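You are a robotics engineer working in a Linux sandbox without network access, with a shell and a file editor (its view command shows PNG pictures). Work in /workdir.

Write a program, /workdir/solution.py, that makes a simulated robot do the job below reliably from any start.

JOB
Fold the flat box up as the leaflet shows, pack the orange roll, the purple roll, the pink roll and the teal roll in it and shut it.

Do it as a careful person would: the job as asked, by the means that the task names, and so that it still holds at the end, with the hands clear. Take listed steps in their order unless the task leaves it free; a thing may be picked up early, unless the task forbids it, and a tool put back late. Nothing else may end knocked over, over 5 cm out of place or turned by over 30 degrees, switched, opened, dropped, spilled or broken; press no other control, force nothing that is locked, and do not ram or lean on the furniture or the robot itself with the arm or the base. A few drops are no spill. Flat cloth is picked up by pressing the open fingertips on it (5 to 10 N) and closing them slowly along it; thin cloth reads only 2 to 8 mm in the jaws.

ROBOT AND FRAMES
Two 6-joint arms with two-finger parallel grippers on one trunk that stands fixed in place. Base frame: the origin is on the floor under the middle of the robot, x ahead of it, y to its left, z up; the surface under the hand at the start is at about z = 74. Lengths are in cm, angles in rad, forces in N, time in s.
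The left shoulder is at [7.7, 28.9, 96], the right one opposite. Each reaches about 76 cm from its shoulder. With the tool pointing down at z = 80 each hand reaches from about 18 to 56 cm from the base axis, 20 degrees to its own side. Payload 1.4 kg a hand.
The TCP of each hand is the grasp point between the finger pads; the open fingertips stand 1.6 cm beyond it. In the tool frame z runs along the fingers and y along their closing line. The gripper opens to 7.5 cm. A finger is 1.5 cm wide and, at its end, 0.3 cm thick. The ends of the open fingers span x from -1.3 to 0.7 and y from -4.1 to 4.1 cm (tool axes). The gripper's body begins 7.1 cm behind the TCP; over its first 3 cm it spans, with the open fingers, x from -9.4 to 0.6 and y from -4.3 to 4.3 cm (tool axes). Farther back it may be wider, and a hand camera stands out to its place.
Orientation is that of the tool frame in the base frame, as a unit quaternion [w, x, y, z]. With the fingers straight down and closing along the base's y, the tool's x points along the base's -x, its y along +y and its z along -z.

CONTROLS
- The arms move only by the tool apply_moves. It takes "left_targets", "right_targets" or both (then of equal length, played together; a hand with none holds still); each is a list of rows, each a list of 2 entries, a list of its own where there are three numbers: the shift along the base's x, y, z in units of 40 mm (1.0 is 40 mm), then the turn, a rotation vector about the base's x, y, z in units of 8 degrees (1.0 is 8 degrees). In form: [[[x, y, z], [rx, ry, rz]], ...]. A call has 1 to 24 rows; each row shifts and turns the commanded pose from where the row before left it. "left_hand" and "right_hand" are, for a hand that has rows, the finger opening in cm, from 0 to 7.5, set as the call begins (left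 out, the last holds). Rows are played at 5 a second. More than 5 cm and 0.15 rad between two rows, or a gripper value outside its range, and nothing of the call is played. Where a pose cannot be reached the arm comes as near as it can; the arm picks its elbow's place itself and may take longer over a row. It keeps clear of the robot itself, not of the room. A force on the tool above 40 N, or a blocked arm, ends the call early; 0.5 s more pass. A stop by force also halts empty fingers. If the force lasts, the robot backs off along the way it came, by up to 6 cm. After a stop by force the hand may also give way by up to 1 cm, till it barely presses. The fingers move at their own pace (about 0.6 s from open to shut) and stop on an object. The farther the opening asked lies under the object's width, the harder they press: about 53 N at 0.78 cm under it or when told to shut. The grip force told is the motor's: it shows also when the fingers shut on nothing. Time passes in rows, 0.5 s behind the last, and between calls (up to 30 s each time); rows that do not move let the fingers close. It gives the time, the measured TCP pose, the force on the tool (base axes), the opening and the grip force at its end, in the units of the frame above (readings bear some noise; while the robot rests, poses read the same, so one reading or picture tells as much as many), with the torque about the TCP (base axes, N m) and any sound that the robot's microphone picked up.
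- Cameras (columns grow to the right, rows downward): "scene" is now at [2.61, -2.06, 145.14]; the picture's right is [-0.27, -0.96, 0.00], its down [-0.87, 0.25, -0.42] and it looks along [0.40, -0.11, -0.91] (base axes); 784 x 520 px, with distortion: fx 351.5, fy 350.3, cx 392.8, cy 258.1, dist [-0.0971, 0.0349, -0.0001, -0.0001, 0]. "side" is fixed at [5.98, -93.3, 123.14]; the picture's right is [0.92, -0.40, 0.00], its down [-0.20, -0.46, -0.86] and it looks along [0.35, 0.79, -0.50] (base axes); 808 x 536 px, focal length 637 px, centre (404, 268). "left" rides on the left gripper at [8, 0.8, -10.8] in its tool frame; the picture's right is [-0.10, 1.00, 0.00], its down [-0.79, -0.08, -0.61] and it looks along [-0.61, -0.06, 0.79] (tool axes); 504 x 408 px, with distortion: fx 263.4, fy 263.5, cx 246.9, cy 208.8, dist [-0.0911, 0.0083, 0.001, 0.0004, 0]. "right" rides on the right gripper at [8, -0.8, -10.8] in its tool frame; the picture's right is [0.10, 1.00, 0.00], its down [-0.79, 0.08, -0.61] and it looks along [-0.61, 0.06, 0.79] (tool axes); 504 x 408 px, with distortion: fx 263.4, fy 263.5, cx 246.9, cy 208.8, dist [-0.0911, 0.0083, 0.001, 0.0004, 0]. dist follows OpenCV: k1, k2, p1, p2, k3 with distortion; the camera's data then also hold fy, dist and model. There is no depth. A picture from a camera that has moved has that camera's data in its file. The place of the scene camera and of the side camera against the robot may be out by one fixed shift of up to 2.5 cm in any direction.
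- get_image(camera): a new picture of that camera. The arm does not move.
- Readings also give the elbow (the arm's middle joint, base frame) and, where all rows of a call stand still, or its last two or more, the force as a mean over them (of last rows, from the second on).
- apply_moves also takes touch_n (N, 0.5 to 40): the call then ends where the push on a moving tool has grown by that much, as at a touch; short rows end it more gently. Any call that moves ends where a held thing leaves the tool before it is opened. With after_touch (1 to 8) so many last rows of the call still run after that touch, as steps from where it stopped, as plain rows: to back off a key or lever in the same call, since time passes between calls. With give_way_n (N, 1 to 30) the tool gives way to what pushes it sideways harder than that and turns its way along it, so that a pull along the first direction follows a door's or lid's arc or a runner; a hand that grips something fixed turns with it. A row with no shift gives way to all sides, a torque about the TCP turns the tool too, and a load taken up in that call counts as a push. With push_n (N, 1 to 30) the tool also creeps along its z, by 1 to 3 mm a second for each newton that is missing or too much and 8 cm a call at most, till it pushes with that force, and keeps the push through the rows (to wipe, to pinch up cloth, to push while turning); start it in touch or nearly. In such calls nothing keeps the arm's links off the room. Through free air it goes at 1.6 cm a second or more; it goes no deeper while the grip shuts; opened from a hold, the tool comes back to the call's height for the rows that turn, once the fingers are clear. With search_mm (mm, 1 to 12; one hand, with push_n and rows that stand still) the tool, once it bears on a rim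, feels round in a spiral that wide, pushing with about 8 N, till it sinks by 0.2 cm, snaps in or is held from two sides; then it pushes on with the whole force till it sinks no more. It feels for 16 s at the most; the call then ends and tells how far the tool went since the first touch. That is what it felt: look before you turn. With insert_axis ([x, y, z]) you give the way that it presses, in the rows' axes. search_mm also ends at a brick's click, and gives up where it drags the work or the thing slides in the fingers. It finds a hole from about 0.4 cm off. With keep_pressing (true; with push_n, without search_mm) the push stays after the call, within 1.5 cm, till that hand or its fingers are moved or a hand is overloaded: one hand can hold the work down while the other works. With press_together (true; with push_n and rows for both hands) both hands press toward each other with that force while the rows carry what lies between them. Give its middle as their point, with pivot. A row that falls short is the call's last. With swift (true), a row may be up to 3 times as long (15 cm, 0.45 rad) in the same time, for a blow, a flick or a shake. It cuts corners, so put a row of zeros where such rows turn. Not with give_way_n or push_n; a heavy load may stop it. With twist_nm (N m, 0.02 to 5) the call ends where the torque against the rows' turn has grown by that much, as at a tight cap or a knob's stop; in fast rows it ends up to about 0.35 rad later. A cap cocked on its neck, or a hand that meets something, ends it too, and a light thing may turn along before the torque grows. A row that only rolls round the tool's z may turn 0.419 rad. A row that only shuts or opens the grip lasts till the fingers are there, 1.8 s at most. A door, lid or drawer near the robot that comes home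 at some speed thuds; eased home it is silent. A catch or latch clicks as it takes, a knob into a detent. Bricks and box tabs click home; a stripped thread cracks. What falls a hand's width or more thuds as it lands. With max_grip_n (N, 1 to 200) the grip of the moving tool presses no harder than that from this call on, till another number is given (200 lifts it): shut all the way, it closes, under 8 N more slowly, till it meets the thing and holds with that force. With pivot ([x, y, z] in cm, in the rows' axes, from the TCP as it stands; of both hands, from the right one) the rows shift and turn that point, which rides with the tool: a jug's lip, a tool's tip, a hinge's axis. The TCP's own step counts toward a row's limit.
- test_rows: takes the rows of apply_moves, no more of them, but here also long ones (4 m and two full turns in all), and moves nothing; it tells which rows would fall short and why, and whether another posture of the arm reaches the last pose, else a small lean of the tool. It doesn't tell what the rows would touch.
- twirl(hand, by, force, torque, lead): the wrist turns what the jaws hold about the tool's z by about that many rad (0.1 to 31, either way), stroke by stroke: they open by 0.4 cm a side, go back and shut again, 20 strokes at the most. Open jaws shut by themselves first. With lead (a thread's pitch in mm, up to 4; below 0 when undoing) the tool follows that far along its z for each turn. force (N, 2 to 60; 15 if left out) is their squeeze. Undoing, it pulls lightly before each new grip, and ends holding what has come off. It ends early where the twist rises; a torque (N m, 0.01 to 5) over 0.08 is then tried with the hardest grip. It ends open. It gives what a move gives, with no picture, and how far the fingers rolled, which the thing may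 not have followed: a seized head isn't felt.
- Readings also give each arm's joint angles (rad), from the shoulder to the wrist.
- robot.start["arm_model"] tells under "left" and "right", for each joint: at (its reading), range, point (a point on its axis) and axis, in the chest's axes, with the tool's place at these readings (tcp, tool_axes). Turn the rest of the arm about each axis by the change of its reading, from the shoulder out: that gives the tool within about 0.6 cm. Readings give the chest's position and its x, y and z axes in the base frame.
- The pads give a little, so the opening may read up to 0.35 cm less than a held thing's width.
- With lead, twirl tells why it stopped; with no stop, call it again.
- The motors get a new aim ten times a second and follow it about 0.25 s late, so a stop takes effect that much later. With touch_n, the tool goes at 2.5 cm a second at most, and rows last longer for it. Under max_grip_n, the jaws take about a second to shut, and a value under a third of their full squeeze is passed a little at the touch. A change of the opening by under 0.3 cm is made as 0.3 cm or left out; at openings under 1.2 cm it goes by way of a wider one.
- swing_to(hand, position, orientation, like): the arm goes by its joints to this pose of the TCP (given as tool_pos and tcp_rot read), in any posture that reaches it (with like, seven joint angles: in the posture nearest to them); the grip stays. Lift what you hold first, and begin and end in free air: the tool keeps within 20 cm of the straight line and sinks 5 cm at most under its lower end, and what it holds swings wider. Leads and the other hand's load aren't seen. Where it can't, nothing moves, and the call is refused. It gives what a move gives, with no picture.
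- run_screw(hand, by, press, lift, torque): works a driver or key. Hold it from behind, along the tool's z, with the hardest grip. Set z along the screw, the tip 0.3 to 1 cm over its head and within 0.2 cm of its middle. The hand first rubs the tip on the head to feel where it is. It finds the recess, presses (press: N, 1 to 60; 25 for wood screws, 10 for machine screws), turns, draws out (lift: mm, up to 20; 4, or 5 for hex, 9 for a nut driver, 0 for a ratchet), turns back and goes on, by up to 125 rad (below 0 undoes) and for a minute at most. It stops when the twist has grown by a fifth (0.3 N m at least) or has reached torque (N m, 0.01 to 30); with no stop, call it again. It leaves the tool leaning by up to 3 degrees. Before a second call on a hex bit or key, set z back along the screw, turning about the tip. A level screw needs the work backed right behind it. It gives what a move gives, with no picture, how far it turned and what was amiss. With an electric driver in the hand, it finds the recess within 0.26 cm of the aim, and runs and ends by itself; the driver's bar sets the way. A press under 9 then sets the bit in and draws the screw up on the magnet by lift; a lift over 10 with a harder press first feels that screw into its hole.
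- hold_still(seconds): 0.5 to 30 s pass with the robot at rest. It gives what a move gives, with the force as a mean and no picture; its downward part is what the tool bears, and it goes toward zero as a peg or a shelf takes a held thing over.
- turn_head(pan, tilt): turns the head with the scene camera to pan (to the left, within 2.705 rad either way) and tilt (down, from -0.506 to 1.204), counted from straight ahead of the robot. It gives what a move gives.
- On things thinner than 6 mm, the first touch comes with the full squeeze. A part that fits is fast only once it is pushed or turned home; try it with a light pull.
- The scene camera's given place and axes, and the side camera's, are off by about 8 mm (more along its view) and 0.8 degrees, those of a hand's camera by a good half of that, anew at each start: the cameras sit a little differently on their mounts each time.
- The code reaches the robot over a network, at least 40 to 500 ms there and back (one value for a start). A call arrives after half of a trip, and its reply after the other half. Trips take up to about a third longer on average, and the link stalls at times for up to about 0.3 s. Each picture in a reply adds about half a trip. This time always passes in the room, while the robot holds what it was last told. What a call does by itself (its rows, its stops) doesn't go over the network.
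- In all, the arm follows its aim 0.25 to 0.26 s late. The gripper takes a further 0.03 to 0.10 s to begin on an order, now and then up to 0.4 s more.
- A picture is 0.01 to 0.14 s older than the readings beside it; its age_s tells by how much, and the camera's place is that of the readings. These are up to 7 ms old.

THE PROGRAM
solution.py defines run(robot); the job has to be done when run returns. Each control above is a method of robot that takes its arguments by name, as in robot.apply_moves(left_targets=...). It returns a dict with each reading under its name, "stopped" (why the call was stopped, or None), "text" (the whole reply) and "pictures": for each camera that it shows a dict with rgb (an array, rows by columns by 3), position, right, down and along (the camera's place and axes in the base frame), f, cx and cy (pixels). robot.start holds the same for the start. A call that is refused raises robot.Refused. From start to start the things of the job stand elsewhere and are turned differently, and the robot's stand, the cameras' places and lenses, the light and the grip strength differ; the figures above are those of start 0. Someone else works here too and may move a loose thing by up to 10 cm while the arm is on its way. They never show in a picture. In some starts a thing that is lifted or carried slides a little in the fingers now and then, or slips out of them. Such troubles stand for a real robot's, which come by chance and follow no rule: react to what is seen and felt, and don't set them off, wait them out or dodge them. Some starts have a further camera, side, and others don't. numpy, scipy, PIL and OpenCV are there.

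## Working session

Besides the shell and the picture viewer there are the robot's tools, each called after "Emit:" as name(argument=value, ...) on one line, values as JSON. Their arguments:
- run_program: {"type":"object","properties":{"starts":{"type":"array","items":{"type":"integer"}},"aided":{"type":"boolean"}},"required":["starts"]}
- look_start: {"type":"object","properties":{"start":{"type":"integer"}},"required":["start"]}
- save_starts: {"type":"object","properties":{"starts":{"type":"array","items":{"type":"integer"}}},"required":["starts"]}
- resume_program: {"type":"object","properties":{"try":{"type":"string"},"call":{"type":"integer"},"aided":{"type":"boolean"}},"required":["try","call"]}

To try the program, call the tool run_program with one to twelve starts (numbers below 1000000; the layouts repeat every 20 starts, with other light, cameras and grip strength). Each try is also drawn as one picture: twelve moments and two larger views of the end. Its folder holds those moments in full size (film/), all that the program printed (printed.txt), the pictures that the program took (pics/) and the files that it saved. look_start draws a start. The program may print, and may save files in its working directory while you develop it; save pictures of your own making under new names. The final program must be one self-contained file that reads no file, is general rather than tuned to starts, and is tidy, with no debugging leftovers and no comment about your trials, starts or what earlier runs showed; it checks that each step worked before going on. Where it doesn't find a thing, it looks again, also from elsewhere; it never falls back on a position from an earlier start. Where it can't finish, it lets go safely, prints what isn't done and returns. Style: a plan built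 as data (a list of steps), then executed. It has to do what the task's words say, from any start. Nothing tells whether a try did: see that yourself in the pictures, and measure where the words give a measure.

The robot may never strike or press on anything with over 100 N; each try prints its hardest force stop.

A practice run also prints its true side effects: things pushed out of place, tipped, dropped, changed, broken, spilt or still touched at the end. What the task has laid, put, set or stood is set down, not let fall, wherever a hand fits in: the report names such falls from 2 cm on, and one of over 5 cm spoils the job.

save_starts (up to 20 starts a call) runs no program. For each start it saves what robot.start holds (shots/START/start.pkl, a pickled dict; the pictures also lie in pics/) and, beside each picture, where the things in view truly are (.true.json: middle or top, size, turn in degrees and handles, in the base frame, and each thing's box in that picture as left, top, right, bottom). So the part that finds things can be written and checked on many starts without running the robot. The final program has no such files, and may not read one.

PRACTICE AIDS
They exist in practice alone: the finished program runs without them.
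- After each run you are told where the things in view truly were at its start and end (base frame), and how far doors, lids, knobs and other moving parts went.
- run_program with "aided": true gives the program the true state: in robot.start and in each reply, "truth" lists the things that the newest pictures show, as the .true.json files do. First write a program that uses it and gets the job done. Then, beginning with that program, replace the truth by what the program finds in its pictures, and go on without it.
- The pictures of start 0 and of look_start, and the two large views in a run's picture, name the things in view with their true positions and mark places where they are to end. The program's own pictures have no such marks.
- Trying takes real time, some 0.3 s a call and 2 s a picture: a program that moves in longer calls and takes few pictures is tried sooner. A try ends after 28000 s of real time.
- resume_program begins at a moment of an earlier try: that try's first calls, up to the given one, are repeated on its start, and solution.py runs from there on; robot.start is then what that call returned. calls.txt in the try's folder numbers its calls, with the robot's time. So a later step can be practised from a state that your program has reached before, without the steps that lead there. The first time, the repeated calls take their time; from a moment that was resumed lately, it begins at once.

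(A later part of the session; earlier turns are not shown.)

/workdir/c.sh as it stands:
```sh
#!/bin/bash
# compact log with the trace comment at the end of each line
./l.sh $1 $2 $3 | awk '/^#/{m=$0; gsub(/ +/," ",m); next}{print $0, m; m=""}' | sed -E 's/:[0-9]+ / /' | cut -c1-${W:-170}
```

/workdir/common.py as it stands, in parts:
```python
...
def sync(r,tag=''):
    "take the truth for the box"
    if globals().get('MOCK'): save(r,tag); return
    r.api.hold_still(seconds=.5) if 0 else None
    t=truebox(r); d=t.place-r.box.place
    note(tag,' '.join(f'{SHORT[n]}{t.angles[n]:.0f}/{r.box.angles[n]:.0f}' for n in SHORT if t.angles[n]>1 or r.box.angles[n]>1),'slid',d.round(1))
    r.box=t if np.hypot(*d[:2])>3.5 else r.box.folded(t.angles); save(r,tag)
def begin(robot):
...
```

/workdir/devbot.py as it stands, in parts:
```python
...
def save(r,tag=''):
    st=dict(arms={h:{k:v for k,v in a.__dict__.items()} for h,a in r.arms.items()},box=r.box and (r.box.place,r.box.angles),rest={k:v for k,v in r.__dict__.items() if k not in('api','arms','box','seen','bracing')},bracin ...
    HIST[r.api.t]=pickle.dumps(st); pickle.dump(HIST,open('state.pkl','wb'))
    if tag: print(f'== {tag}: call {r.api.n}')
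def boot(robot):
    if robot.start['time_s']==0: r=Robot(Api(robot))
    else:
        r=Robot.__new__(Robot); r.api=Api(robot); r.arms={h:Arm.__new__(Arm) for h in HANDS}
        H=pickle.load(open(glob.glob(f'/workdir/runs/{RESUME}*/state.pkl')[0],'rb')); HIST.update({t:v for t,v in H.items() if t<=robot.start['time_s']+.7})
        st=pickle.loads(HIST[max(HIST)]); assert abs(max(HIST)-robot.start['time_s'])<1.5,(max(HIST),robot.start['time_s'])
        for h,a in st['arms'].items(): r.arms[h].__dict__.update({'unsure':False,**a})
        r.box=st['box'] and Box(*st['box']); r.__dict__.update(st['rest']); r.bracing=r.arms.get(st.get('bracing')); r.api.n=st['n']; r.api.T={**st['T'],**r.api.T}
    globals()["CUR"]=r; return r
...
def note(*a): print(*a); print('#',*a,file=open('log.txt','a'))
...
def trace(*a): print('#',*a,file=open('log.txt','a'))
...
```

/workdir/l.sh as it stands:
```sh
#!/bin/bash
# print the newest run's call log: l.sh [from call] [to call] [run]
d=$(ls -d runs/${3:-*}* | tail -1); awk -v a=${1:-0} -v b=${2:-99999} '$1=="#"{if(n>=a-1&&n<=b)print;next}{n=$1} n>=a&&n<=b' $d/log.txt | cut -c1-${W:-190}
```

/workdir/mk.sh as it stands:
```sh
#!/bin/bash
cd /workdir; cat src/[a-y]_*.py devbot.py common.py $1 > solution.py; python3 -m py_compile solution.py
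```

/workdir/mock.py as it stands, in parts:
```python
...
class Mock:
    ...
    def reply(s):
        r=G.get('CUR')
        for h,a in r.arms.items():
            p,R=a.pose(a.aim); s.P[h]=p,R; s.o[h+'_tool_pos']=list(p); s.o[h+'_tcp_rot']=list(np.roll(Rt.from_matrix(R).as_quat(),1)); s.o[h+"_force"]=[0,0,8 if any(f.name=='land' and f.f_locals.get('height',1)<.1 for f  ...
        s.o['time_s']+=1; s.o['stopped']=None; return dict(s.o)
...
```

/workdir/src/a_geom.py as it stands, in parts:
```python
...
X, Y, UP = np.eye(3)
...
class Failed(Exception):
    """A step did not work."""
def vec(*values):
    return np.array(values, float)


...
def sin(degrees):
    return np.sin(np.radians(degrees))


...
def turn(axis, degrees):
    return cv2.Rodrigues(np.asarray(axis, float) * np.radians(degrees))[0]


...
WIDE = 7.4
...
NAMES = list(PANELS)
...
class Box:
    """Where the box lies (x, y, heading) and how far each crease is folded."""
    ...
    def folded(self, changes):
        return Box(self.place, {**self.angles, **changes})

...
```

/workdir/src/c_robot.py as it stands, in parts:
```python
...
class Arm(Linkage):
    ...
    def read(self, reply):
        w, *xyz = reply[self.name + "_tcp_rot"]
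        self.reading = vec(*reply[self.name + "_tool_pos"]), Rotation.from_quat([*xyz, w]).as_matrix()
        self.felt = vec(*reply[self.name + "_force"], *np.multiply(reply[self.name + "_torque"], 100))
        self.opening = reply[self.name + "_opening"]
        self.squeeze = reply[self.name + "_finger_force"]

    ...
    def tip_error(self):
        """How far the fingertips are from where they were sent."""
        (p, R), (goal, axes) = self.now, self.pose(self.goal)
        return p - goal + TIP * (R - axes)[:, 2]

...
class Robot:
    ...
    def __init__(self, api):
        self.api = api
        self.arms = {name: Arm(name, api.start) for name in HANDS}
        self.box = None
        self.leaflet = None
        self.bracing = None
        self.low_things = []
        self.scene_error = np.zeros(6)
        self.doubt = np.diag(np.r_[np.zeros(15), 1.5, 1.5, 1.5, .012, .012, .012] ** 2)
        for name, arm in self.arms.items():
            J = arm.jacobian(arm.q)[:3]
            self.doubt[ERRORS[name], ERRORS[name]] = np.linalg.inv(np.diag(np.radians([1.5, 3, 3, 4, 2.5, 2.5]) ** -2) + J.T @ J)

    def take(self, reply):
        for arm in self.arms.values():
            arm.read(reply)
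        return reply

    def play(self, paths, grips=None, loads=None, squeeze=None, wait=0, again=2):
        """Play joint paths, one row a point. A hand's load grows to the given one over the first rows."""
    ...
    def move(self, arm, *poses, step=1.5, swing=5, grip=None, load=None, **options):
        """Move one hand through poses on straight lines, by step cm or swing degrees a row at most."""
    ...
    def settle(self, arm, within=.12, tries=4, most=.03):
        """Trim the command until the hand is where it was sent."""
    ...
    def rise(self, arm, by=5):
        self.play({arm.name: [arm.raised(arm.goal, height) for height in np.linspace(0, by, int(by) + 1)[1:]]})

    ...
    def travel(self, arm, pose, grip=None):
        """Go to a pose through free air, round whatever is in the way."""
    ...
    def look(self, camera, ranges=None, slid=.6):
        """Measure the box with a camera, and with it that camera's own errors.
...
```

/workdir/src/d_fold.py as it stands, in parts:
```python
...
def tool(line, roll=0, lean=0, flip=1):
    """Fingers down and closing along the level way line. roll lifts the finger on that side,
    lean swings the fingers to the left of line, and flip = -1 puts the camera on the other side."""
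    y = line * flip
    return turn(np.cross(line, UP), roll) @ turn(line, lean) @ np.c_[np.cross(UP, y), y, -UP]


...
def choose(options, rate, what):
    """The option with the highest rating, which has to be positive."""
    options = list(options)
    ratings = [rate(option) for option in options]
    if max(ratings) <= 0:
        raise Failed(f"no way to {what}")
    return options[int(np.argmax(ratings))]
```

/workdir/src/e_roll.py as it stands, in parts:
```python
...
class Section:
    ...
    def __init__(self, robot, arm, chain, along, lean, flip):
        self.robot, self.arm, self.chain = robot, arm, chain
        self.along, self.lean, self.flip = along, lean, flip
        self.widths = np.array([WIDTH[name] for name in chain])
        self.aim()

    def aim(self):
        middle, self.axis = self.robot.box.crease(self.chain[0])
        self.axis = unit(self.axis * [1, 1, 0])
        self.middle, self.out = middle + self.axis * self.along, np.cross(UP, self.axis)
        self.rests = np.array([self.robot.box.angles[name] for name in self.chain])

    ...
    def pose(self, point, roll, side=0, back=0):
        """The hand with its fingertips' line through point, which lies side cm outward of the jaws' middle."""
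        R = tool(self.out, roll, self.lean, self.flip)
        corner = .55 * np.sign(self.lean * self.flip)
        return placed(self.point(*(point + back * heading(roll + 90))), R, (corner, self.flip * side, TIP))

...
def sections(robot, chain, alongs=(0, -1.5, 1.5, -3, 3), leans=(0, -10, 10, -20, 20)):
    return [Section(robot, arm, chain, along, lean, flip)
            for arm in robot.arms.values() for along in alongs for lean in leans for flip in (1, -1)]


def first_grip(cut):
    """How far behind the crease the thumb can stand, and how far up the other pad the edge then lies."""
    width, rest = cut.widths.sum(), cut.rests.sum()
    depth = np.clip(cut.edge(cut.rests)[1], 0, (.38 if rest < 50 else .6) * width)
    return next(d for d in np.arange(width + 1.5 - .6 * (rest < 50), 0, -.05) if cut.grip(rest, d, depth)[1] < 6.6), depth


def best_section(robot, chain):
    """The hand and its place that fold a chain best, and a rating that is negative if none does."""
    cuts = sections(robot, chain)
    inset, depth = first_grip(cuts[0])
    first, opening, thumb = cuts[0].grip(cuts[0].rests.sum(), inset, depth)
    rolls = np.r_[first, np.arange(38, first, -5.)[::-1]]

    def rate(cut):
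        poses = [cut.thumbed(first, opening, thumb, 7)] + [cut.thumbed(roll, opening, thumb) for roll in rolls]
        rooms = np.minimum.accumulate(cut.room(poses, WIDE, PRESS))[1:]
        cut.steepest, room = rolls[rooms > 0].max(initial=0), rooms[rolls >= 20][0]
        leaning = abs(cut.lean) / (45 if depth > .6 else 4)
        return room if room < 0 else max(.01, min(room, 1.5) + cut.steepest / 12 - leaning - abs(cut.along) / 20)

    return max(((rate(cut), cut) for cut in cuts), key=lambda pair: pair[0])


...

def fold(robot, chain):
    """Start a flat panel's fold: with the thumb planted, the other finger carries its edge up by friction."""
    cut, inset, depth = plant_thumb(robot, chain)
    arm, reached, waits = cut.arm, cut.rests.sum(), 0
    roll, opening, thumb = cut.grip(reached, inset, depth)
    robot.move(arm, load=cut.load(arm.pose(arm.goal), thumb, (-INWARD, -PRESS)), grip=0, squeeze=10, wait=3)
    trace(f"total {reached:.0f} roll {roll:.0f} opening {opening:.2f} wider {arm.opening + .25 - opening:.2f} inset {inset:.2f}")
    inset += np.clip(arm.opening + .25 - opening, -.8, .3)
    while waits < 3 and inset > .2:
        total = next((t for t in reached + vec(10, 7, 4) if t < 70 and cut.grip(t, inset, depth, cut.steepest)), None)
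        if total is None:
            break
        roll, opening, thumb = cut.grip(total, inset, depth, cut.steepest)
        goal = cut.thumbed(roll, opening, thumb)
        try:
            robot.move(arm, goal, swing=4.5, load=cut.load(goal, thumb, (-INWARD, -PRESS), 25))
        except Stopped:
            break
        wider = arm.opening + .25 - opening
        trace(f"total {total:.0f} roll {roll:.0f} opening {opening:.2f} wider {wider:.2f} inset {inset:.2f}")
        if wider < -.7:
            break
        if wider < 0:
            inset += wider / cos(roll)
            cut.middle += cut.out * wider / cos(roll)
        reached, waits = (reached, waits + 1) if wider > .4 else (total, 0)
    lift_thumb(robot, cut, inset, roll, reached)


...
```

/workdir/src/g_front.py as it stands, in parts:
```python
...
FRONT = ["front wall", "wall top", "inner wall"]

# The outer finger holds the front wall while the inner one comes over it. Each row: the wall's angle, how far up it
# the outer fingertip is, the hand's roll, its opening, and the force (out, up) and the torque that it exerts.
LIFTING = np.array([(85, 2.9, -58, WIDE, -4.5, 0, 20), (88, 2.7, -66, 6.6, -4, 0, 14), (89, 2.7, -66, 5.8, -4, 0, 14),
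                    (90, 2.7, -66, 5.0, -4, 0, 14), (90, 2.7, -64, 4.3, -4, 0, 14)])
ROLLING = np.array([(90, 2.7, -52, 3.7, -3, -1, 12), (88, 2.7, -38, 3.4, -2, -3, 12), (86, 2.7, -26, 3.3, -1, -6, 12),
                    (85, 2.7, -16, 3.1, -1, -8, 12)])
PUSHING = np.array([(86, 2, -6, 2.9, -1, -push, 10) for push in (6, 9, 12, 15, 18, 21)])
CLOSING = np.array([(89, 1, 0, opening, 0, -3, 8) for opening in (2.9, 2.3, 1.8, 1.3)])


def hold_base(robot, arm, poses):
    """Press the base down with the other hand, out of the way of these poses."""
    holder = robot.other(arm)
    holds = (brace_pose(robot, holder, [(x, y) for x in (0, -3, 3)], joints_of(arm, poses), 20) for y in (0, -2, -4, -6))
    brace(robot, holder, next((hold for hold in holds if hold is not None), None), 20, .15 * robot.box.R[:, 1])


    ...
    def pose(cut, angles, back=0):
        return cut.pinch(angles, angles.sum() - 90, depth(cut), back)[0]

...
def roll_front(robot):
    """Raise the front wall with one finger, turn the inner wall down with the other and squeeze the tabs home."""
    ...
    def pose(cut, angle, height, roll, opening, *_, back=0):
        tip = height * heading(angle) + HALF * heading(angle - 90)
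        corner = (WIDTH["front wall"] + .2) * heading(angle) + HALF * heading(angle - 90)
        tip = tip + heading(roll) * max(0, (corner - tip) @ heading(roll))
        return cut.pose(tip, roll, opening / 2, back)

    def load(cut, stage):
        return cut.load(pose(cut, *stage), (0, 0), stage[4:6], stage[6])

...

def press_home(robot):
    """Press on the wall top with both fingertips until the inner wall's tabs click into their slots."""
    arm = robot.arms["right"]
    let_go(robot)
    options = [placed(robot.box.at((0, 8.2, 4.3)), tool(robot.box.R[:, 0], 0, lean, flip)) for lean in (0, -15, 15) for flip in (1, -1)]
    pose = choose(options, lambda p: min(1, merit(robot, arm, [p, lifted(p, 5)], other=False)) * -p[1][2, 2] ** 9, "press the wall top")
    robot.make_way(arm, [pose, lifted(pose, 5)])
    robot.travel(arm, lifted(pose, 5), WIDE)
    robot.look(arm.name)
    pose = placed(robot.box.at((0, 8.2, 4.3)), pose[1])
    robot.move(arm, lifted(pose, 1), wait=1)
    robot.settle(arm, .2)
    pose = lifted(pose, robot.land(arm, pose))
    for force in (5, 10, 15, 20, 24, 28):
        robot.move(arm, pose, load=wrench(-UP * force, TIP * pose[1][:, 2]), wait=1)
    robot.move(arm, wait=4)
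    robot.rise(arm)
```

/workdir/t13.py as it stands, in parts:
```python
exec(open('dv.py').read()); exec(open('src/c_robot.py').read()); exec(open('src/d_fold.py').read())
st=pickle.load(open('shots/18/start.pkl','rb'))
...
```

```bash
cd /workdir; W=175 ./c.sh 376 387; echo; W=175 ./c.sh 434 449; grep -E "^pass|^thumb" runs/079*/printed.txt | sed -E 's/fs[0-9/]+ ns.*iw[0-9/]+//' | cut -c1-120
```

```text
376 land R3 e-0.1,0.1,0.0 r0,0,0 F-1,-1,2 T-2,6,-3 o7.4g0 |  
377 land R2 e0.0,0.1,0.0 r0,0,0 F0,0,1 T-4,3,-3 o7.4g0 |  
378 land R2 e0.0,0.1,0.2 r0,0,0 F0,0,5 T15,-2,0 o7.4g0 |  
379 land R2 e0.0,0.2,0.5 r0,0,0 F0,0,6 T15,-2,0 o7.4g0 |  
380 plant_thumb R4 e0.3,0.5,0.0 r1,-1,0 F4,4,0 T8,5,-3 o6.4g0 |  
381 plant_thumb R4 e0.4,0.6,0.1 r1,-1,0 F3,1,10 T28,-2,-7 o6.3g0 |  
382 plant_thumb R4 e0.3,0.8,0.5 r3,-1,0 F2,-1,21 T26,-13,-2 o6.3g0 |  
383 fold R4 e0.3,0.6,0.4 r2,0,0 F0,1,21 T-22,-9,-4 o6.2g8 d6/0.10/0.11 |  
384 fold R2 e0.5,0.6,0.4 r2,-1,0 F1,3,21 T-69,-11,-2 o5.9g12 d6/0.10/0.10 | wt6 iw5 # total 1 roll -2 opening 6.59 wider -0.18 inset 2.19
385 fold R2 e0.6,0.7,0.3 r1,-1,0 F2,4,21 T-66,-12,-7 o5.8g8 d7/0.15/0.10 | wt11 iw10 # total 11 roll 4 opening 6.38 wider -0.21 inset 2.01
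386 fold R2 e0.5,0.2,0.0 r1,-1,0 F1,3,20 T-31,-8,-7 o4.2g0 d8/0.20/0.10 | wt0 iw-0 B38.2,-16.1,-10.0 # total 21 roll 10 opening 6.09 wider -0.00 inset 1.80
387 lift_thumb R3 e0.0,0.8,-0.1 r2,0,1 F-1,-1,13 T-34,-9,10 o7.4g0 |  # total 31 roll 17 opening 5.97 wider -1.52 inset 1.80

434 land R2 e0.0,0.1,0.1 r0,0,0 F0,-1,2 T-2,6,-5 o7.4g0 |  
435 land R2 e0.0,0.1,0.1 r0,0,0 F0,1,2 T0,3,-6 o7.4g0 |  
436 land R2 e0.0,0.1,0.3 r0,0,0 F-1,0,4 T14,3,-6 o7.4g0 |  
437 land R2 e0.1,0.1,0.6 r0,0,0 F0,0,5 T13,-2,-5 o7.4g0 |  
438 land R2 e0.1,0.2,0.9 r1,0,0 F0,1,6 T17,-3,-6 o7.4g0 |  
439 plant_thumb R4 e0.4,0.5,0.0 r1,-1,0 F4,4,0 T6,7,-1 o6.6g0 |  
440 plant_thumb R4 e0.5,0.8,0.2 r2,-1,0 F4,2,10 T32,-2,-2 o6.5g0 |  
441 plant_thumb R4 e0.3,0.7,0.3 r2,0,0 F0,0,19 T15,-4,-4 o6.5g0 |  
442 fold R4 e0.6,0.8,0.5 r3,-1,0 F2,4,21 T-42,4,7 o6.2g14 d6/0.10/0.11 |  
443 fold R2 e0.6,0.6,0.4 r2,-2,0 F2,3,21 T-67,-10,-2 o6.2g12 d6/0.09/0.10 | wt7 iw4 # total -0 roll -3 opening 6.59 wider -0.10 inset 2.19
444 fold R2 e0.5,0.5,0.3 r2,-2,0 F1,3,20 T-60,-8,-6 o6.2g7 d7/0.15/0.10 | wt12 iw8 # total 10 roll 3 opening 6.46 wider -0.01 inset 2.09
445 fold R2 e0.6,0.7,0.3 r2,-2,0 F1,4,20 T-57,-6,-10 o5.8g10 d8/0.19/0.10 | wt16 iw13 # total 20 roll 9 opening 6.38 wider 0.03 inset 2.08
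446 fold R2 e0.4,0.7,0.1 r1,-2,0 F1,4,17 T-43,-6,-13 o5.4g6 d8/0.24/0.12 | wt22 iw14 # total 30 roll 16 opening 6.26 wider -0.17 inset 2.08
447 fold R2 e0.3,0.9,0.0 r1,-2,0 F1,6,15 T-18,-3,-15 o4.9g6 d9/0.28/0.16 | wt27 iw16 B38.1,-17.2,-10.0 # total 40 roll 22 opening 5.93 wider -0.24 inset 1.91
448 fold R2 e0.4,0.2,-0.5 r0,-3,0 F2,7,14 T4,-3,-8 o2.9g0 d9/0.30/0.18 | wt9 iw2 B38.0,-17.9,-10.0 # total 50 roll 30 opening 5.50 wider -0.33 inset 1.65
449 lift_thumb R4 e0.1,0.8,-0.1 r2,0,1 F-2,0,13 T-22,-7,10 o7.3g0 |  B38.0,-18.1,-9.0 # total 57 roll 37 opening 5.03 wider -1.86 inset 1.27
pass  bw-0/1 fwg77/82 nwg0/1 slid [-0.5 -1.7 -2.6]
thumb ['far wing'] right 0 0 1 38.0 rest 77 inset 4.6 depth 1.9
pass  fwg92/93 slid [-1.  -0.8 -2.2]
thumb ['near wing'] right 3 0 1 38.0 rest 0 inset 3.5 depth 0.0
pass  fwg92/92 nwg2/4 slid [-0.9 -1.  -2.2]
thumb ['near wing'] right 3 0 1 38.0 rest 2 inset 3.5 depth 0.0
pass  fwg92/91 nwg28/32 slid [-0.1 -0.7 -0.4]
pass  fwg92/90 nwg68/73 slid [-1.3 -1.  -2.3]
thumb ['near wing'] right 0 0 1 38.0 rest 68 inset 4.6 depth 1.9
pass  fwg92/90 nwg86/93 slid [-0.5 -0.9 -0.9]
thumb ['near wing'] right 0 0 1 38.0 rest 86 inset 4.6 depth 1.9
pass  fwg92/91 nwg96/96 slid [-2.  -1.1 -2.6]
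thumb ['flap'] right 0 0 -1 38.0 rest 0 inset 3.5 depth 0.0
pass  fwg92/90 nwg96/102 flap19/23 slid [-0.8 -0.  -2. ]
pass  fwg92/91 nwg96/96 flap82/85 slid [-0.4 -0.8 -2.7]
thumb ['flap'] right 0 0 -1 38.0 rest 82 inset 4.6 depth 1.9
pass  fwg92/92 nwg96/96 flap93/93 slid [-0.4 -0.7 -2.5]
thumb ['flap'] right 0 0 -1 38.0 rest 93 inset 4.6 depth 1.9
pass  fwg92/92 nwg96/95 flap96/96 slid [-0.8 -0.7 -2.7]
```

```bash
cd /workdir
python3 - <<'EOF'
p='src/e_roll.py'; s=open(p).read()
s=s.replace("def fold(robot, chain):","def fold(robot, chain, squeeze=10):").replace("grip=0, squeeze=10, wait=3)","grip=0, squeeze=squeeze, wait=3)")
open(p,'w').write(s)
EOF
cat > e35.py <<'EOF'
RESUME="083"
def run(robot):
    r,R,L=begin(robot)
    try:
        for n in ('far wing','near wing','flap'):
            for cap in (16,20):
                fold(r,[n],cap); sync(r,'pass')
                if r.box.angles[n]>10: break
    except Failed as e: print('FAILED',e)
EOF
./mk.sh e35.py
```

```text
(no output)
```

Emit:
resume_program(try="083_start18", call=575, aided=true)

```text
start 18: the program ran to its end; ended at 1087 s after 101 calls; force stops 0; side effects: none; picture: runs/084_start18/film.png
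truly, at the start (base frame, cm): flat box middle [39.5, -10.4, 74.1], turned 173.0 degrees; orange roll middle [35.6, 22.7, 75.5], turned -141.0 degrees; flat box inside top [39.4, -10.5, 74.3], turned 173.0 degrees; purple roll middle [35.4, 14.1, 75.5], turned -106.0 degrees; pink roll middle [44.2, 22.6, 75.5], turned -71.0 degrees; teal roll middle [44.0, 14.0, 75.5], turned -36.0 degrees; flat box right side middle [29.4, -9.2, 74.1], turned to 0.0 degrees (shut 90.0, open 0.0); flat box right front ear middle [30.7, 1.5, 74.1], turned to 0.0 degrees (shut 90.0, open 0.0); label roll tray middle [39.8, 18.4, 74.6], turned -91.0 degrees; flat box right back ear middle [28.2, -19.7, 74.1], turned to 0.0 degrees (shut 90.0, open 0.0); flat box front wall middle [40.7, 0.2, 74.1], turned to -0.0 degrees (shut 90.0, open 0.0); flat box wall top middle [40.9, 2.5, 74.1], turned to 0.0 degrees (shut 90.0, open 0.0); flat box back wall middle [38.2, -20.9, 74.1], turned to -0.0 degrees (shut 90.0, open 0.0); flat box inner wall middle [41.2, 4.7, 74.1], turned to 0.0 degrees (shut 90.0, open 0.0); flat box right lid wing middle [27.9, -30.2, 74.1], turned to 0.0 degrees (shut 90.0, open 0.0); flat box left side middle [49.5, -11.5, 74.1], turned to 0.0 degrees (shut 90.0, open 0.0)
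truly, at the end (base frame, cm): flat box middle [37.6, -16.7, 74.2], turned 171.0 degrees; orange roll middle [35.6, 22.7, 75.5], turned -141.0 degrees; flat box inside top [37.5, -16.9, 74.3], turned 171.0 degrees; purple roll middle [35.4, 14.1, 75.5], turned -106.0 degrees; pink roll middle [44.2, 22.6, 75.5], turned -71.0 degrees; teal roll middle [44.0, 14.0, 75.5], turned -36.0 degrees; flat box lid flap middle [32.6, -46.6, 74.7], turned to 22.5 degrees (shut 90.0, open 0.0); flat box lid middle [34.2, -37.1, 74.1], turned to 0.0 degrees (shut 90.0, open 0.0); flat box left lid wing middle [43.1, -38.9, 74.6], turned to 18.4 degrees (shut 90.0, open 0.0); flat box right lid wing middle [25.1, -35.9, 74.2], turned to 1.2 degrees (shut 90.0, open 0.0); flat box back wall middle [35.8, -27.2, 74.1], turned to -0.0 degrees (shut 90.0, open 0.0); flat box left back ear middle [42.2, -26.0, 76.3], turned to 86.3 degrees (shut 90.0, open 0.0); flat box right back ear middle [30.1, -23.9, 76.3], turned to 88.9 degrees (shut 90.0, open 0.0); flat box left side middle [45.8, -18.1, 76.1], turned to 84.7 degrees (shut 90.0, open 0.0); flat box right side middle [29.3, -15.3, 76.1], turned to 83.5 degrees (shut 90.0, open 0.0); label roll tray middle [39.8, 18.4, 74.6], turned -91.0 degrees
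truly, parts that move: flat box right side turns from 90 (shut) to 0 (open) degrees: 0 at the start, 0 to 90.9 on the way, 83.5 at the end; flat box right front ear turns from 90 (shut) to 0 (open) degrees: 0 at the start, -3.7 to 164.4 on the way, 88.9 at the end; flat box right back ear turns from 90 (shut) to 0 (open) degrees: 0 at the start, -3.7 to 164.1 on the way, 88.9 at the end; flat box front wall turns from 90 (shut) to 0 (open) degrees: -0 at the start, -2 to 91.4 on the way, 51.7 at the end; flat box wall top turns from 90 (shut) to 0 (open) degrees: 0 at the start, 0 to 97.4 on the way, 53.4 at the end; flat box back wall turns from 90 (shut) to 0 (open) degrees: -0 at the start, -4.2 to 0.5 on the way, -0 at the end; flat box inner wall turns from 90 (shut) to 0 (open) degrees: 0 at the start, -1 to 110.2 on the way, 64.5 at the end; flat box right lid wing turns from 90 (shut) to 0 (open) degrees: 0 at the start, 0 to 7 on the way, 1.2 at the end
thumb ['far wing'] right 0 0 1 38.0 rest 1 inset 3.5 depth 0.0
pass fs85/85 ns84/84 ffe83/83 nfe89/89 fbe86/86 nbe89/89 fw52/52 wt53/53 iw64/64 fwg7/4 slid [-0.6 -0.7 -1.6]
== pass: call 598
thumb ['far wing'] right 0 0 1 38.0 rest 7 inset 3.5 depth 0.2
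pass fs85/85 ns84/84 ffe83/83 nfe89/89 fbe86/86 nbe89/89 fw52/52 wt53/53 iw64/64 fwg18/14 slid [-0.8 -0.6 -3. ]
== pass: call 620
thumb ['near wing'] right -3 -10 -1 38.0 rest 0 inset 3.5 depth 0.0
pass fs85/85 ns84/84 ffe83/83 nfe89/89 fbe86/86 nbe89/89 fw52/52 wt53/53 iw64/64 fwg18/17 nwg1/0 slid [-0.7 -0.7 -1.8]
== pass: call 636
thumb ['near wing'] right -3 -10 -1 38.0 rest 1 inset 3.5 depth 0.0
pass fs85/85 ns84/84 ffe83/83 nfe89/89 fbe86/86 nbe89/89 fw52/52 wt53/53 iw64/64 fwg18/17 nwg1/1 slid [-0.7 -0.6 -1.8]
== pass: call 653
thumb ['flap'] right 0 0 -1 38.0 rest 0 inset 3.5 depth 0.0
pass fs85/85 ns84/84 ffe83/83 nfe89/89 fbe86/86 nbe89/89 fw52/52 wt53/53 iw64/64 fwg18/18 nwg1/1 flap22/23 slid [-0.2  1.3 -1.6]
== pass: call 676
```

```bash
cd /workdir; W=175 ./c.sh 576 700 | grep -E "^[0-9]+ (fold|lift_thumb R3)"
```

```text
592 fold R4 e0.8,-0.2,0.4 r1,-2,0 F2,-1,21 T-10,16,10 o6.1g10 |  
593 fold R2 e0.6,-0.1,0.3 r0,-1,0 F4,1,23 T-7,86,7 o6.0g16 | fwg11 # total -0 roll -3 opening 6.56 wider -0.19 inset 3.45
594 fold R2 e0.6,-0.2,0.2 r-1,-1,0 F4,-1,21 T-5,84,9 o6.0g12 d6/0.16/0.08 | fwg20 # total 10 roll 2 opening 6.35 wider -0.06 inset 3.26
595 fold R2 e0.1,-0.1,0.1 r0,-1,0 F2,-1,22 T-14,43,-2 o4.5g0 d7/0.19/0.08 | fwg7 # total 20 roll 7 opening 6.22 wider -0.01 inset 3.21
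596 lift_thumb R3 e0.7,0.1,-0.1 r1,-1,0 F0,-1,13 T-5,29,14 o7.4g0 |  # total 30 roll 11 opening 6.08 wider -1.31 inset 3.20
613 fold R4 e0.6,-0.3,0.4 r0,-2,0 F4,-1,22 T-4,61,5 o6.5g17 |  
614 fold R2 e0.6,-0.4,0.4 r-1,-2,0 F3,0,23 T-3,77,-4 o6.4g18 | fwg19 # total 7 roll -1 opening 6.59 wider 0.14 inset 3.50
615 fold R1 e0.7,-0.4,0.4 r-1,-2,0 F4,0,23 T-8,79,-13 o6.3g16 d6/0.16/0.08 | fwg26 # total 17 roll 3 opening 6.67 wider -0.02 inset 3.64
616 fold R1 e0.7,-0.3,0.3 r0,-2,0 F3,1,19 T-4,45,-13 o5.9g11 d7/0.21/0.08 | fwg36 # total 27 roll 7 opening 6.54 wider 0.03 inset 3.61
617 fold R2 e1.5,-0.3,0.4 r-1,-4,0 F3,1,20 T-10,31,-12 o4.8g11 d9/0.29/0.13 | fwg43 # total 37 roll 12 opening 6.37 wider -0.24 inset 3.61
618 lift_thumb R3 e1.8,-0.2,0.2 r0,-3,0 F1,0,12 T0,23,9 o7.4g0 | fwg18 # total 47 roll 17 opening 5.92 wider -0.91 inset 3.37
631 fold R4 e-0.4,-0.6,0.0 r-1,2,-1 F-2,-1,22 T-10,-40,3 o5.9g13 |  
632 fold R2 e-0.2,-0.6,-0.1 r-1,1,-1 F-4,-1,26 T-19,-104,-12 o5.8g10 | nwg7 # total 0 roll -3 opening 6.56 wider -0.39 inset 3.45
633 fold R2 e0.5,-0.6,-0.2 r-1,0,-1 F0,1,23 T-5,-61,4 o4.3g0 | nwg1 # total 10 roll 2 opening 6.15 wider -0.06 inset 3.06
634 lift_thumb R3 e-0.5,-0.6,-0.2 r-1,1,0 F-2,-2,16 T-16,-70,-6 o7.3g0 |  # total 20 roll 7 opening 6.02 wider -1.49 inset 3.01
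648 fold R4 e-0.1,-1.2,0.0 r-3,2,-1 F-2,-1,22 T-13,-52,3 o5.8g16 |  
649 fold R2 e-0.1,-1.0,-0.1 r-2,1,0 F-6,0,27 T-14,-111,-2 o5.8g16 | nwg7 # total 1 roll -2 opening 6.56 wider -0.47 inset 3.45
650 fold R2 e1.1,-1.2,-0.3 r-3,-1,-1 F-2,0,23 T-14,-50,1 o3.1g0 | nwg1 B37.2,-19.1,-10.0 # total 11 roll 3 opening 6.06 wider -0.01 inset 2.98
651 lift_thumb R3 e-0.4,-1.1,-0.2 r-2,1,-1 F-3,-1,17 T-19,-63,-8 o7.3g0 |  # total 21 roll 7 opening 5.97 wider -2.60 inset 2.97
667 fold R4 e0.6,-0.4,0.2 r-3,-1,0 F3,-2,22 T39,0,1 o6.3g11 |  
668 fold R2 e0.4,-0.3,0.1 r-1,-1,0 F0,-3,22 T88,-8,1 o6.2g16 | flap10 # total 1 roll -2 opening 6.56 wider 0.01 inset 3.45
669 fold R2 e0.6,-0.4,0.1 r-1,-1,0 F2,-3,22 T81,-3,-2 o6.2g12 | flap20 # total 11 roll 2 opening 6.54 wider -0.05 inset 3.46
670 fold R2 e0.6,-0.3,0.1 r-1,-2,0 F3,-3,22 T63,-2,-2 o6.1g14 | flap30 # total 21 roll 7 opening 6.41 wider 0.04 inset 3.41
671 fold R2 e0.6,-0.4,0.0 r-2,-2,0 F2,-3,20 T46,-7,9 o5.8g10 | flap40 # total 31 roll 11 opening 6.28 wider 0.05 inset 3.41
672 fold R2 e0.5,-0.6,-0.1 r-2,-2,0 F1,-4,17 T23,6,22 o5.0g6 | flap46 B37.3,-18.7,-10.0 # total 41 roll 16 opening 6.09 wider -0.00 inset 3.41
673 fold R2 e0.5,-1.2,-0.1 r-4,-1,0 F2,-5,21 T13,5,17 o3.6g7 d7/0.24/0.22 | flap47 B37.5,-17.9,-10.0 # total 51 roll 21 opening 5.86 wider -0.61 inset 3.41
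674 lift_thumb R3 e0.2,-1.6,-0.1 r-5,-1,-1 F0,-3,8 T3,-7,-4 o7.3g0 | flap22 # total 61 roll 28 opening 4.99 wider -1.18 inset 2.76
```

```bash
cd /workdir; python3 - <<'EOF'
p='src/e_roll.py'; s=open(p).read()
s=s.replace("""        self.along, self.lean, self.flip = along, lean, flip
""","""        self.along, self.lean, self.flip, self.skew = along, lean, flip, 0
""")
s=s.replace("""        R = tool(self.out, roll, self.lean, self.flip)
""","""        R = turn(self.axis, roll) @ turn(UP, self.skew * self.flip) @ tool(self.out, 0, self.lean, self.flip)
""")
s=s.replace("""    inset, depth = first_grip(cuts[0])
""","""    inset, depth = first_grip(cuts[0])
    if depth < .6:
        cuts = [cut for cut in sections(robot, chain, leans=(3, -3, 10, -10, 20, -20)) if cut.lean * cut.flip < 0]
        for cut in cuts:
            cut.skew = 5
""")
s=s.replace("leaning = abs(cut.lean) / (45 if depth > .6 else 4)","leaning = abs(cut.lean) / (45 if depth > .6 else 10)")
open(p,'w').write(s)
EOF
sed -i 's/for cap in (16,20)/for cap in (11,11)/' e35.py; ./mk.sh e35.py; python3 mock.py 18 575
```

```text
thumb ['far wing'] right 0 3 -1 38.0 rest 1 inset 3.5 depth 0.0
== pass: call 596
thumb ['near wing'] right 3 -20 1 38.0 rest 0 inset 3.5 depth 0.0
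== pass: call 617
thumb ['flap'] right 0 3 -1 38.0 rest -0 inset 3.5 depth 0.0
== pass: call 638
```

Emit:
resume_program(try="083_start18", call=575, aided=true)

```text
start 18: the program ran to its end; ended at 996 s after 40 calls; force stops 0; side effects: none; picture: runs/085_start18/film.png
truly, at the start (base frame, cm): flat box middle [39.5, -10.4, 74.1], turned 173.0 degrees; orange roll middle [35.6, 22.7, 75.5], turned -141.0 degrees; flat box inside top [39.4, -10.5, 74.3], turned 173.0 degrees; purple roll middle [35.4, 14.1, 75.5], turned -106.0 degrees; pink roll middle [44.2, 22.6, 75.5], turned -71.0 degrees; teal roll middle [44.0, 14.0, 75.5], turned -36.0 degrees; flat box right side middle [29.4, -9.2, 74.1], turned to 0.0 degrees (shut 90.0, open 0.0); flat box right front ear middle [30.7, 1.5, 74.1], turned to 0.0 degrees (shut 90.0, open 0.0); label roll tray middle [39.8, 18.4, 74.6], turned -91.0 degrees; flat box right back ear middle [28.2, -19.7, 74.1], turned to 0.0 degrees (shut 90.0, open 0.0); flat box front wall middle [40.7, 0.2, 74.1], turned to -0.0 degrees (shut 90.0, open 0.0); flat box wall top middle [40.9, 2.5, 74.1], turned to 0.0 degrees (shut 90.0, open 0.0); flat box back wall middle [38.2, -20.9, 74.1], turned to -0.0 degrees (shut 90.0, open 0.0); flat box inner wall middle [41.2, 4.7, 74.1], turned to 0.0 degrees (shut 90.0, open 0.0); flat box right lid wing middle [27.9, -30.2, 74.1], turned to 0.0 degrees (shut 90.0, open 0.0); flat box left side middle [49.5, -11.5, 74.1], turned to 0.0 degrees (shut 90.0, open 0.0)
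truly, at the end (base frame, cm): flat box middle [36.7, -18.7, 74.2], turned 169.0 degrees; orange roll middle [35.6, 22.7, 75.5], turned -141.0 degrees; flat box inside top [36.6, -18.9, 74.3], turned 169.0 degrees; purple roll middle [35.4, 14.1, 75.5], turned -106.0 degrees; pink roll middle [44.2, 22.6, 75.5], turned -71.0 degrees; teal roll middle [44.0, 14.0, 75.5], turned -36.0 degrees; flat box left lid wing middle [41.7, -41.1, 74.2], turned to 0.1 degrees (shut 90.0, open 0.0); flat box lid middle [32.8, -39.1, 74.1], turned to 0.0 degrees (shut 90.0, open 0.0); flat box lid flap middle [30.9, -48.6, 74.2], turned to 0.1 degrees (shut 90.0, open 0.0); flat box left back ear middle [41.1, -28.2, 76.3], turned to 86.5 degrees (shut 90.0, open 0.0); flat box back wall middle [34.7, -29.2, 74.1], turned to -0.0 degrees (shut 90.0, open 0.0); flat box right lid wing middle [23.7, -37.6, 74.2], turned to 0.2 degrees (shut 90.0, open 0.0); flat box right back ear middle [29.1, -25.8, 76.3], turned to 89.2 degrees (shut 90.0, open 0.0); flat box left side middle [44.8, -20.3, 76.1], turned to 84.8 degrees (shut 90.0, open 0.0); flat box right side middle [28.5, -17.1, 76.1], turned to 83.6 degrees (shut 90.0, open 0.0); flat box left front ear middle [44.1, -11.4, 76.3], turned to 82.7 degrees (shut 90.0, open 0.0)
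truly, parts that move: flat box right side turns from 90 (shut) to 0 (open) degrees: 0 at the start, 0 to 83.8 on the way, 83.6 at the end; flat box right front ear turns from 90 (shut) to 0 (open) degrees: 0 at the start, 0 to 88.9 on the way, 88.9 at the end; flat box right back ear turns from 90 (shut) to 0 (open) degrees: 0 at the start, 0 to 89.3 on the way, 89.2 at the end; flat box front wall turns from 90 (shut) to 0 (open) degrees: -0 at the start, -0 to 51.7 on the way, 51.7 at the end; flat box wall top turns from 90 (shut) to 0 (open) degrees: 0 at the start, 0 to 53.4 on the way, 53.4 at the end; flat box back wall turns from 90 (shut) to 0 (open) degrees: -0 at the start, -0 to -0 on the way, -0 at the end; flat box inner wall turns from 90 (shut) to 0 (open) degrees: 0 at the start, 0 to 64.5 on the way, 64.5 at the end; flat box right lid wing turns from 90 (shut) to 0 (open) degrees: 0 at the start, 0 to 0.2 on the way, 0.2 at the end
thumb ['far wing'] right 0 3 -1 38.0 rest 1 inset 3.5 depth 0.0
pass fs85/84 ns84/84 ffe83/83 nfe89/89 fbe86/86 nbe89/89 fw52/52 wt53/53 iw64/64 slid [-0.8 -0.9 -1.8]
== pass: call 595
thumb ['far wing'] right 0 3 -1 38.0 rest 0 inset 3.5 depth 0.0
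pass fs85/84 ns84/84 ffe83/83 nfe89/89 fbe86/86 nbe89/89 fw52/52 wt53/53 iw64/64 slid [-1.5 -0.3 -3.7]
== pass: call 615
FAILED no way to fold the near wing
```

```bash
cd /workdir; W=175 ./c.sh 576 700 | grep -E "^[0-9]+ (fold|lift_thumb R3)"
```

```text
590 fold R4 e0.7,0.0,0.4 r0,-2,0 F1,0,23 T-6,-2,9 o6.3g9 |  
591 fold R2 e0.7,-0.1,0.4 r0,-2,0 F5,1,23 T-2,85,-9 o6.2g13 | fwg11 # total 0 roll -2 opening 6.56 wider 0.01 inset 3.45
592 fold R2 e0.0,0.0,0.2 r0,-1,0 F2,2,24 T-5,45,-2 o5.0g0 d6/0.21/0.11 | fwg0 # total 10 roll 2 opening 6.54 wider -0.05 inset 3.46
593 lift_thumb R3 e0.8,0.0,0.1 r0,-2,0 F2,1,14 T-5,44,-4 o7.3g0 |  # total 20 roll 7 opening 6.41 wider -1.12 inset 3.41
611 fold R4 e1.7,-0.4,0.2 r-1,-5,0 F2,1,19 T-9,-15,-1 o3.3g6 d6/0.20/0.12 |  
612 fold R2 e0.8,-0.5,-0.1 r-1,-2,-1 F2,0,20 T-15,7,-6 o1.6g0 d6/0.20/0.10 |  B37.5,-19.2,-10.0 # total 0 roll -2 opening 6.56 wider -2.99 inset 3.45
```

```bash
cd /workdir; cat > t18.py <<'EOF'
import glob,re
for d in sorted(glob.glob('runs/0[5-8]*')):
    try: L=open(d+'/log.txt').read().split('\n')
    except: continue
    for i,l in enumerate(L):
        m=re.match(r"# thumb \[(.*)\] (.*) rest (-?\d+) inset ([\d.]+) depth ([\d.]+)",l)
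        if m and int(m[3])<9:
            rows=[];pl=[]
            for k in L[i+1:]:
                if 'lift_thumb' in k or k.startswith('# thumb'): break
                if re.match(r'\d+ fold:',k): rows.append(k)
                if re.match(r'\d+ plant_thumb:',k): pl.append(k)
            if not rows: continue
            ang=[sum(int(x) for x in re.findall(r'(?:fs|ns|wt|iw|fwg|nwg|flap)(-?\d+)',k.split('|')[1])) for k in rows]
            f=lambda k:' '.join(re.findall(r' ([rT][-\d,]+)',k))
            print(d[5:8],m[1].replace("'",'')[-10:],m[2][:18],'r'+m[3],'|',f(pl[-1]),'|',f(rows[0]),re.search(r' o(\S+)',rows[0])[1],ang[:7])
EOF
python3 t18.py
```

```text
068 inner wall right -1.5 0 1 38. r1 | r2,-1,0 T22,-4,-1 | r2,-1,0 T-26,-4,-13 6.4g12 [0, 11, 20, 30, 22, 4]
068 inner wall right -1.5 0 1 38. r3 | r2,-1,0 T-47,2,2 | r1,-1,0 T-62,-10,-5 6.2g7 [0, 15, 23, 31, 38, 43]
078 far wing right 0 0 1 38.0 r0 | r0,-2,0 T-22,-66,-15 | r0,-2,0 T-9,13,-15 5.8g8 [0, 9, 19, 6]
078 far wing right 0 0 1 38.0 r6 | r0,-1,-1 T-3,39,5 | r0,-2,0 T-6,62,-2 6.4g13 [0, 14, 23, 31, 16]
079 near wing right 3 0 1 38.0 r0 | r0,1,0 T-2,-58,6 | r0,1,0 T-8,-66,1 5.7g20 [0, 11, 18, 2]
079 near wing right 3 0 1 38.0 r2 | r1,1,0 T-7,-97,0 | r1,0,0 T-8,-67,3 5.8g13 [0, 14, 23, 33, 41, 51, 57]
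079 flap right 0 0 -1 38.0 r0 | r-3,-1,1 T-42,5,5 | r-2,-1,1 T14,-1,3 6.1g11 [0, 9, 18, 28, 37, 43, 19]
083 inner wall right -1.5 0 1 38. r1 | r3,-1,0 T26,-13,-2 | r2,0,0 T-22,-9,-4 6.2g8 [0, 11, 21, 0]
083 inner wall right -1.5 0 1 38. r0 | r3,0,0 T56,-24,-4 | r3,0,0 T-16,-8,3 6.2g12 [0, 9, 18, 0]
083 inner wall right -1.5 0 1 38. r0 | r3,0,0 T41,-20,-3 | r3,0,0 T-6,-4,0 6.2g8 [0, 9, 17, 27, 0]
083 inner wall right -1.5 0 1 38. r0 | r2,0,0 T15,-4,-4 | r3,-1,0 T-42,4,7 6.2g14 [0, 11, 20, 29, 36, 43, 11]
083 far wing right 0 0 1 38.0 r1 | r0,-2,0 T-19,-26,-4 | r0,-2,0 T-11,16,2 6.3g8 [0, 11, 0]
083 far wing right 0 0 1 38.0 r0 | r-1,-3,0 T-19,-63,-16 | r-1,-2,0 T-10,14,-8 6.3g10 [0, 11, 0]
083 far wing right 0 0 1 38.0 r0 | r-1,-2,0 T-16,-72,-9 | r-1,-2,0 T-4,9,6 6.0g9 [0, 10, 0]
083 far wing right 0 0 1 38.0 r0 | r0,-2,-1 T-21,-65,-5 | r-1,-2,-1 T-12,9,-11 6.1g8 [0, 10, 0]
083 far wing right 0 0 1 38.0 r0 | r-1,-2,-1 T-17,-71,-8 | r-1,-2,-1 T-10,1,4 5.9g9 [0, 9, 0]
083 far wing right 0 0 1 38.0 r0 | r0,-2,0 T-18,-75,-3 | r0,-2,0 T-12,-19,-8 6.3g6 [0, 11, 19, 4]
083 far wing right 0 0 1 38.0 r4 | r0,-2,0 T0,71,5 | r0,-1,0 T-2,66,-3 6.4g12 [4, 14, 24, 33, 44, 53, 63]
084 far wing right 0 0 1 38.0 r1 | r1,-2,0 T-23,-67,-5 | r1,-2,0 T-10,16,10 6.1g10 [0, 11, 20, 7]
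084 far wing right 0 0 1 38.0 r7 | r0,-1,0 T3,65,8 | r0,-2,0 T-4,61,5 6.5g17 [0, 19, 26, 36, 43]
084 near wing right -3 -10 -1 38 r0 | r-1,2,-2 T-9,54,8 | r-1,2,-1 T-10,-40,3 5.9g13 [0, 7, 1]
084 near wing right -3 -10 -1 38 r1 | r-3,1,-1 T-9,35,14 | r-3,2,-1 T-13,-52,3 5.8g16 [0, 7, 1]
084 flap right 0 0 -1 38.0 r0 | r-3,0,0 T-35,-13,0 | r-3,-1,0 T39,0,1 6.3g11 [0, 10, 20, 30, 40, 46, 47]
085 far wing right 0 3 -1 38.0 r1 | r0,-2,0 T-23,-81,9 | r0,-2,0 T-6,-2,9 6.3g9 [0, 11, 0]
085 far wing right 0 3 -1 38.0 r0 | r-1,-2,0 T-12,-75,13 | r-1,-5,0 T-9,-15,-1 3.3g6 [0, 0]
```

```bash
cd /workdir
python3 - <<'EOF'
p='src/e_roll.py'; s=open(p).read()
s=s.replace("""        self.along, self.lean, self.flip, self.skew = along, lean, flip, 0
""","""        self.along, self.lean, self.flip = along, lean, flip
""")
s=s.replace("""        R = turn(self.axis, roll) @ turn(UP, self.skew * self.flip) @ tool(self.out, 0, self.lean, self.flip)
""","""        R = tool(self.out, roll, self.lean, self.flip)
""")
s=s.replace("""    if depth < .6:
        cuts = [cut for cut in sections(robot, chain, leans=(3, -3, 10, -10, 20, -20)) if cut.lean * cut.flip < 0]
        for cut in cuts:
            cut.skew = 5
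""","")
s=s.replace("leaning = abs(cut.lean) / (45 if depth > .6 else 10)","leaning = abs(cut.lean) / (45 if depth > .6 else 4)")
s=s.replace("def fold(robot, chain, squeeze=10):","def fold(robot, chain):").replace("grip=0, squeeze=squeeze, wait=3)","grip=0, squeeze=20 if reached < 3 else 11, wait=3)")
open(p,'w').write(s)

p='src/c_robot.py'; s=open(p).read()
s=s.replace("""        self.low_things = []
""","""        self.low_things = []
        self.clicks = 0
""")
s=s.replace("""            arm.read(reply)
        return reply
""","""            arm.read(reply)
        self.clicks += str(reply.get("heard")).count("click")
        return reply
""")
open(p,'w').write(s)

p='src/g_front.py'; s=open(p).read()
a=s.index("# The outer finger holds"); b=s.index("def hold_base")
s=s[:a]+'''# The outer finger holds the front wall while the inner one comes over it. Each row: the wall's angle, how far up it
# the outer fingertip is, the hand's roll, its opening, and the outward force and the torque that it exerts.
LIFTING = np.array([(85, 2.9, -58, WIDE, -4.5, 20), (88, 2.7, -66, 6.6, -4, 14), (89, 2.7, -66, 5.8, -4, 14),
                    (90, 2.7, -66, 5.0, -4, 14), (90, 2.7, -64, 4.3, -4, 14)])
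ROLLING = np.array([(90, 2.7, -52, 3.7, -3, 12), (88, 2.7, -38, 3.4, -2, 12), (86, 2.7, -26, 3.3, -1, 12),
                    (86, 2.7, -16, 3.1, -1, 12), (87, 2.5, -7, 3.0, -1, 10), (88, 2.1, 0, 2.9, -1, 10)])
CLOSING = np.array([(89, 2.1, 0, opening, -1, 8) for opening in (2.5, 2.1, 1.7, 1.35)])


'''+s[b:]
a=s.index("    def load(cut, stage):"); b=s.index("def press_home")
s=s[:a]+'''    start = vec(max(rest - 10, 10), 3.1, -45, WIDE, 0, 0)
    stages = np.vstack([np.linspace(np.r_[rest, start[1:]], LIFTING[0], 4)[1:], LIFTING[1:]])
    stages[:3, 4:] = [(-5.5 * sin(angle), 20) for angle in stages[:3, 0]]

    def poses(cut):
        return [pose(cut, *start, back=6)] + [pose(cut, *stage) for stage in (start, *stages, *ROLLING, CLOSING[-1])]

    def rate(cut):
        room = cut.room(poses(cut), 5, 8, NAMES).min()
        return room if room < 0 else min(room, 1) + 3 * (cut.arm.name == "left") + 2 - abs(cut.lean) / 20 - abs(cut.along) / 5

    cut = choose(sections(robot, FRONT, leans=range(-30, 31, 10)), rate, "roll the front wall")
    arm = cut.arm
    note("roll", arm.name, cut.along, cut.lean, cut.flip)
    hold_base(robot, arm, poses(cut)[::3] + poses(cut)[-1:])
    robot.travel(arm, poses(cut)[0], WIDE)
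    robot.look(arm.name)
    cut.aim()
    robot.move(arm, poses(cut)[1], step=1, wait=1)
    robot.settle(arm, .25)
    inward, push = 0, 0

    def go(stage, **options):
        """Go to a stage; how far outward and upward of it the hand stays."""
        trace(stage, round(inward, 1), round(push, 1))
        goal = pose(cut, *stage)
        load = cut.load(goal, (0, 0), (stage[4] - 1.5 * inward, -push), stage[5] + 5 * inward)
        robot.move(arm, goal, step=.5, swing=4, load=load, **{"grip": stage[3], "squeeze": 200, "wait": 1, **options})
        return arm.tip_error() @ cut.out, arm.tip_error()[2]

    for i, stage in enumerate([*stages, *ROLLING]):
        rolling = i >= len(stages)
        for _ in range(8 if rolling else 3):
            out, up = go(stage)
            if stage[0] < 80 or abs(out) < .35 and (up < .3 or not rolling):
                break
            inward += np.clip(out, -1, 1) * (abs(out) > .35)
            push = np.clip(push + np.clip(2.5 * up, -2, 2) * rolling, 0, 22)
        save(robot)
        if abs(out) > 1.5 or rolling and up > 1:
            raise Failed("the front wall does not roll over")
    push *= .7
    for stage in CLOSING:
        for _ in range(3):
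            up = go(stage)[1]
            push = np.clip(push + np.clip(2 * up, -2, 2), 0, 15)
            if up < .4:
                break
    save(robot, "caged")
    shut = vec(90, 2.1, 0, .9, -1, 8)
    go(shut, grip=0, squeeze=15, wait=5)
    for push in (10, 15, 20, 24):
        if go(shut, grip=0, squeeze=15)[1] < -1.2 or robot.clicks:
            break
    robot.move(arm, wait=3)
    robot.move(arm, grip=3, wait=3)
    robot.rise(arm, 6)
    robot.box = robot.box.folded(dict.fromkeys(FRONT + ["far side", "near side", "far front ear", "near front ear"], 90))


'''+s[b:]
open(p,'w').write(s)
p='devbot.py'; s=open(p).read()
s=s.replace("r.box=st['box'] and Box(*st['box']); r.__dict__","r.clicks=0; r.box=st['box'] and Box(*st['box']); r.__dict__")
open(p,'w').write(s)
EOF
cat > e36.py <<'EOF'
RESUME="083"
def run(robot):
    r,R,L=begin(robot)
    try:
        for i in range(2):
            roll_front(r); sync(r,'rolled')
            if r.box.angles['front wall']>80: break
        press_home(r); sync(r,'home')
    except Failed as e: print('FAILED',e)
EOF
./mk.sh e36.py; python3 mock.py 18 512
```

```text
roll left 0 -10 1
== caged: call 532
== rolled: call 540
== home: call 560
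```

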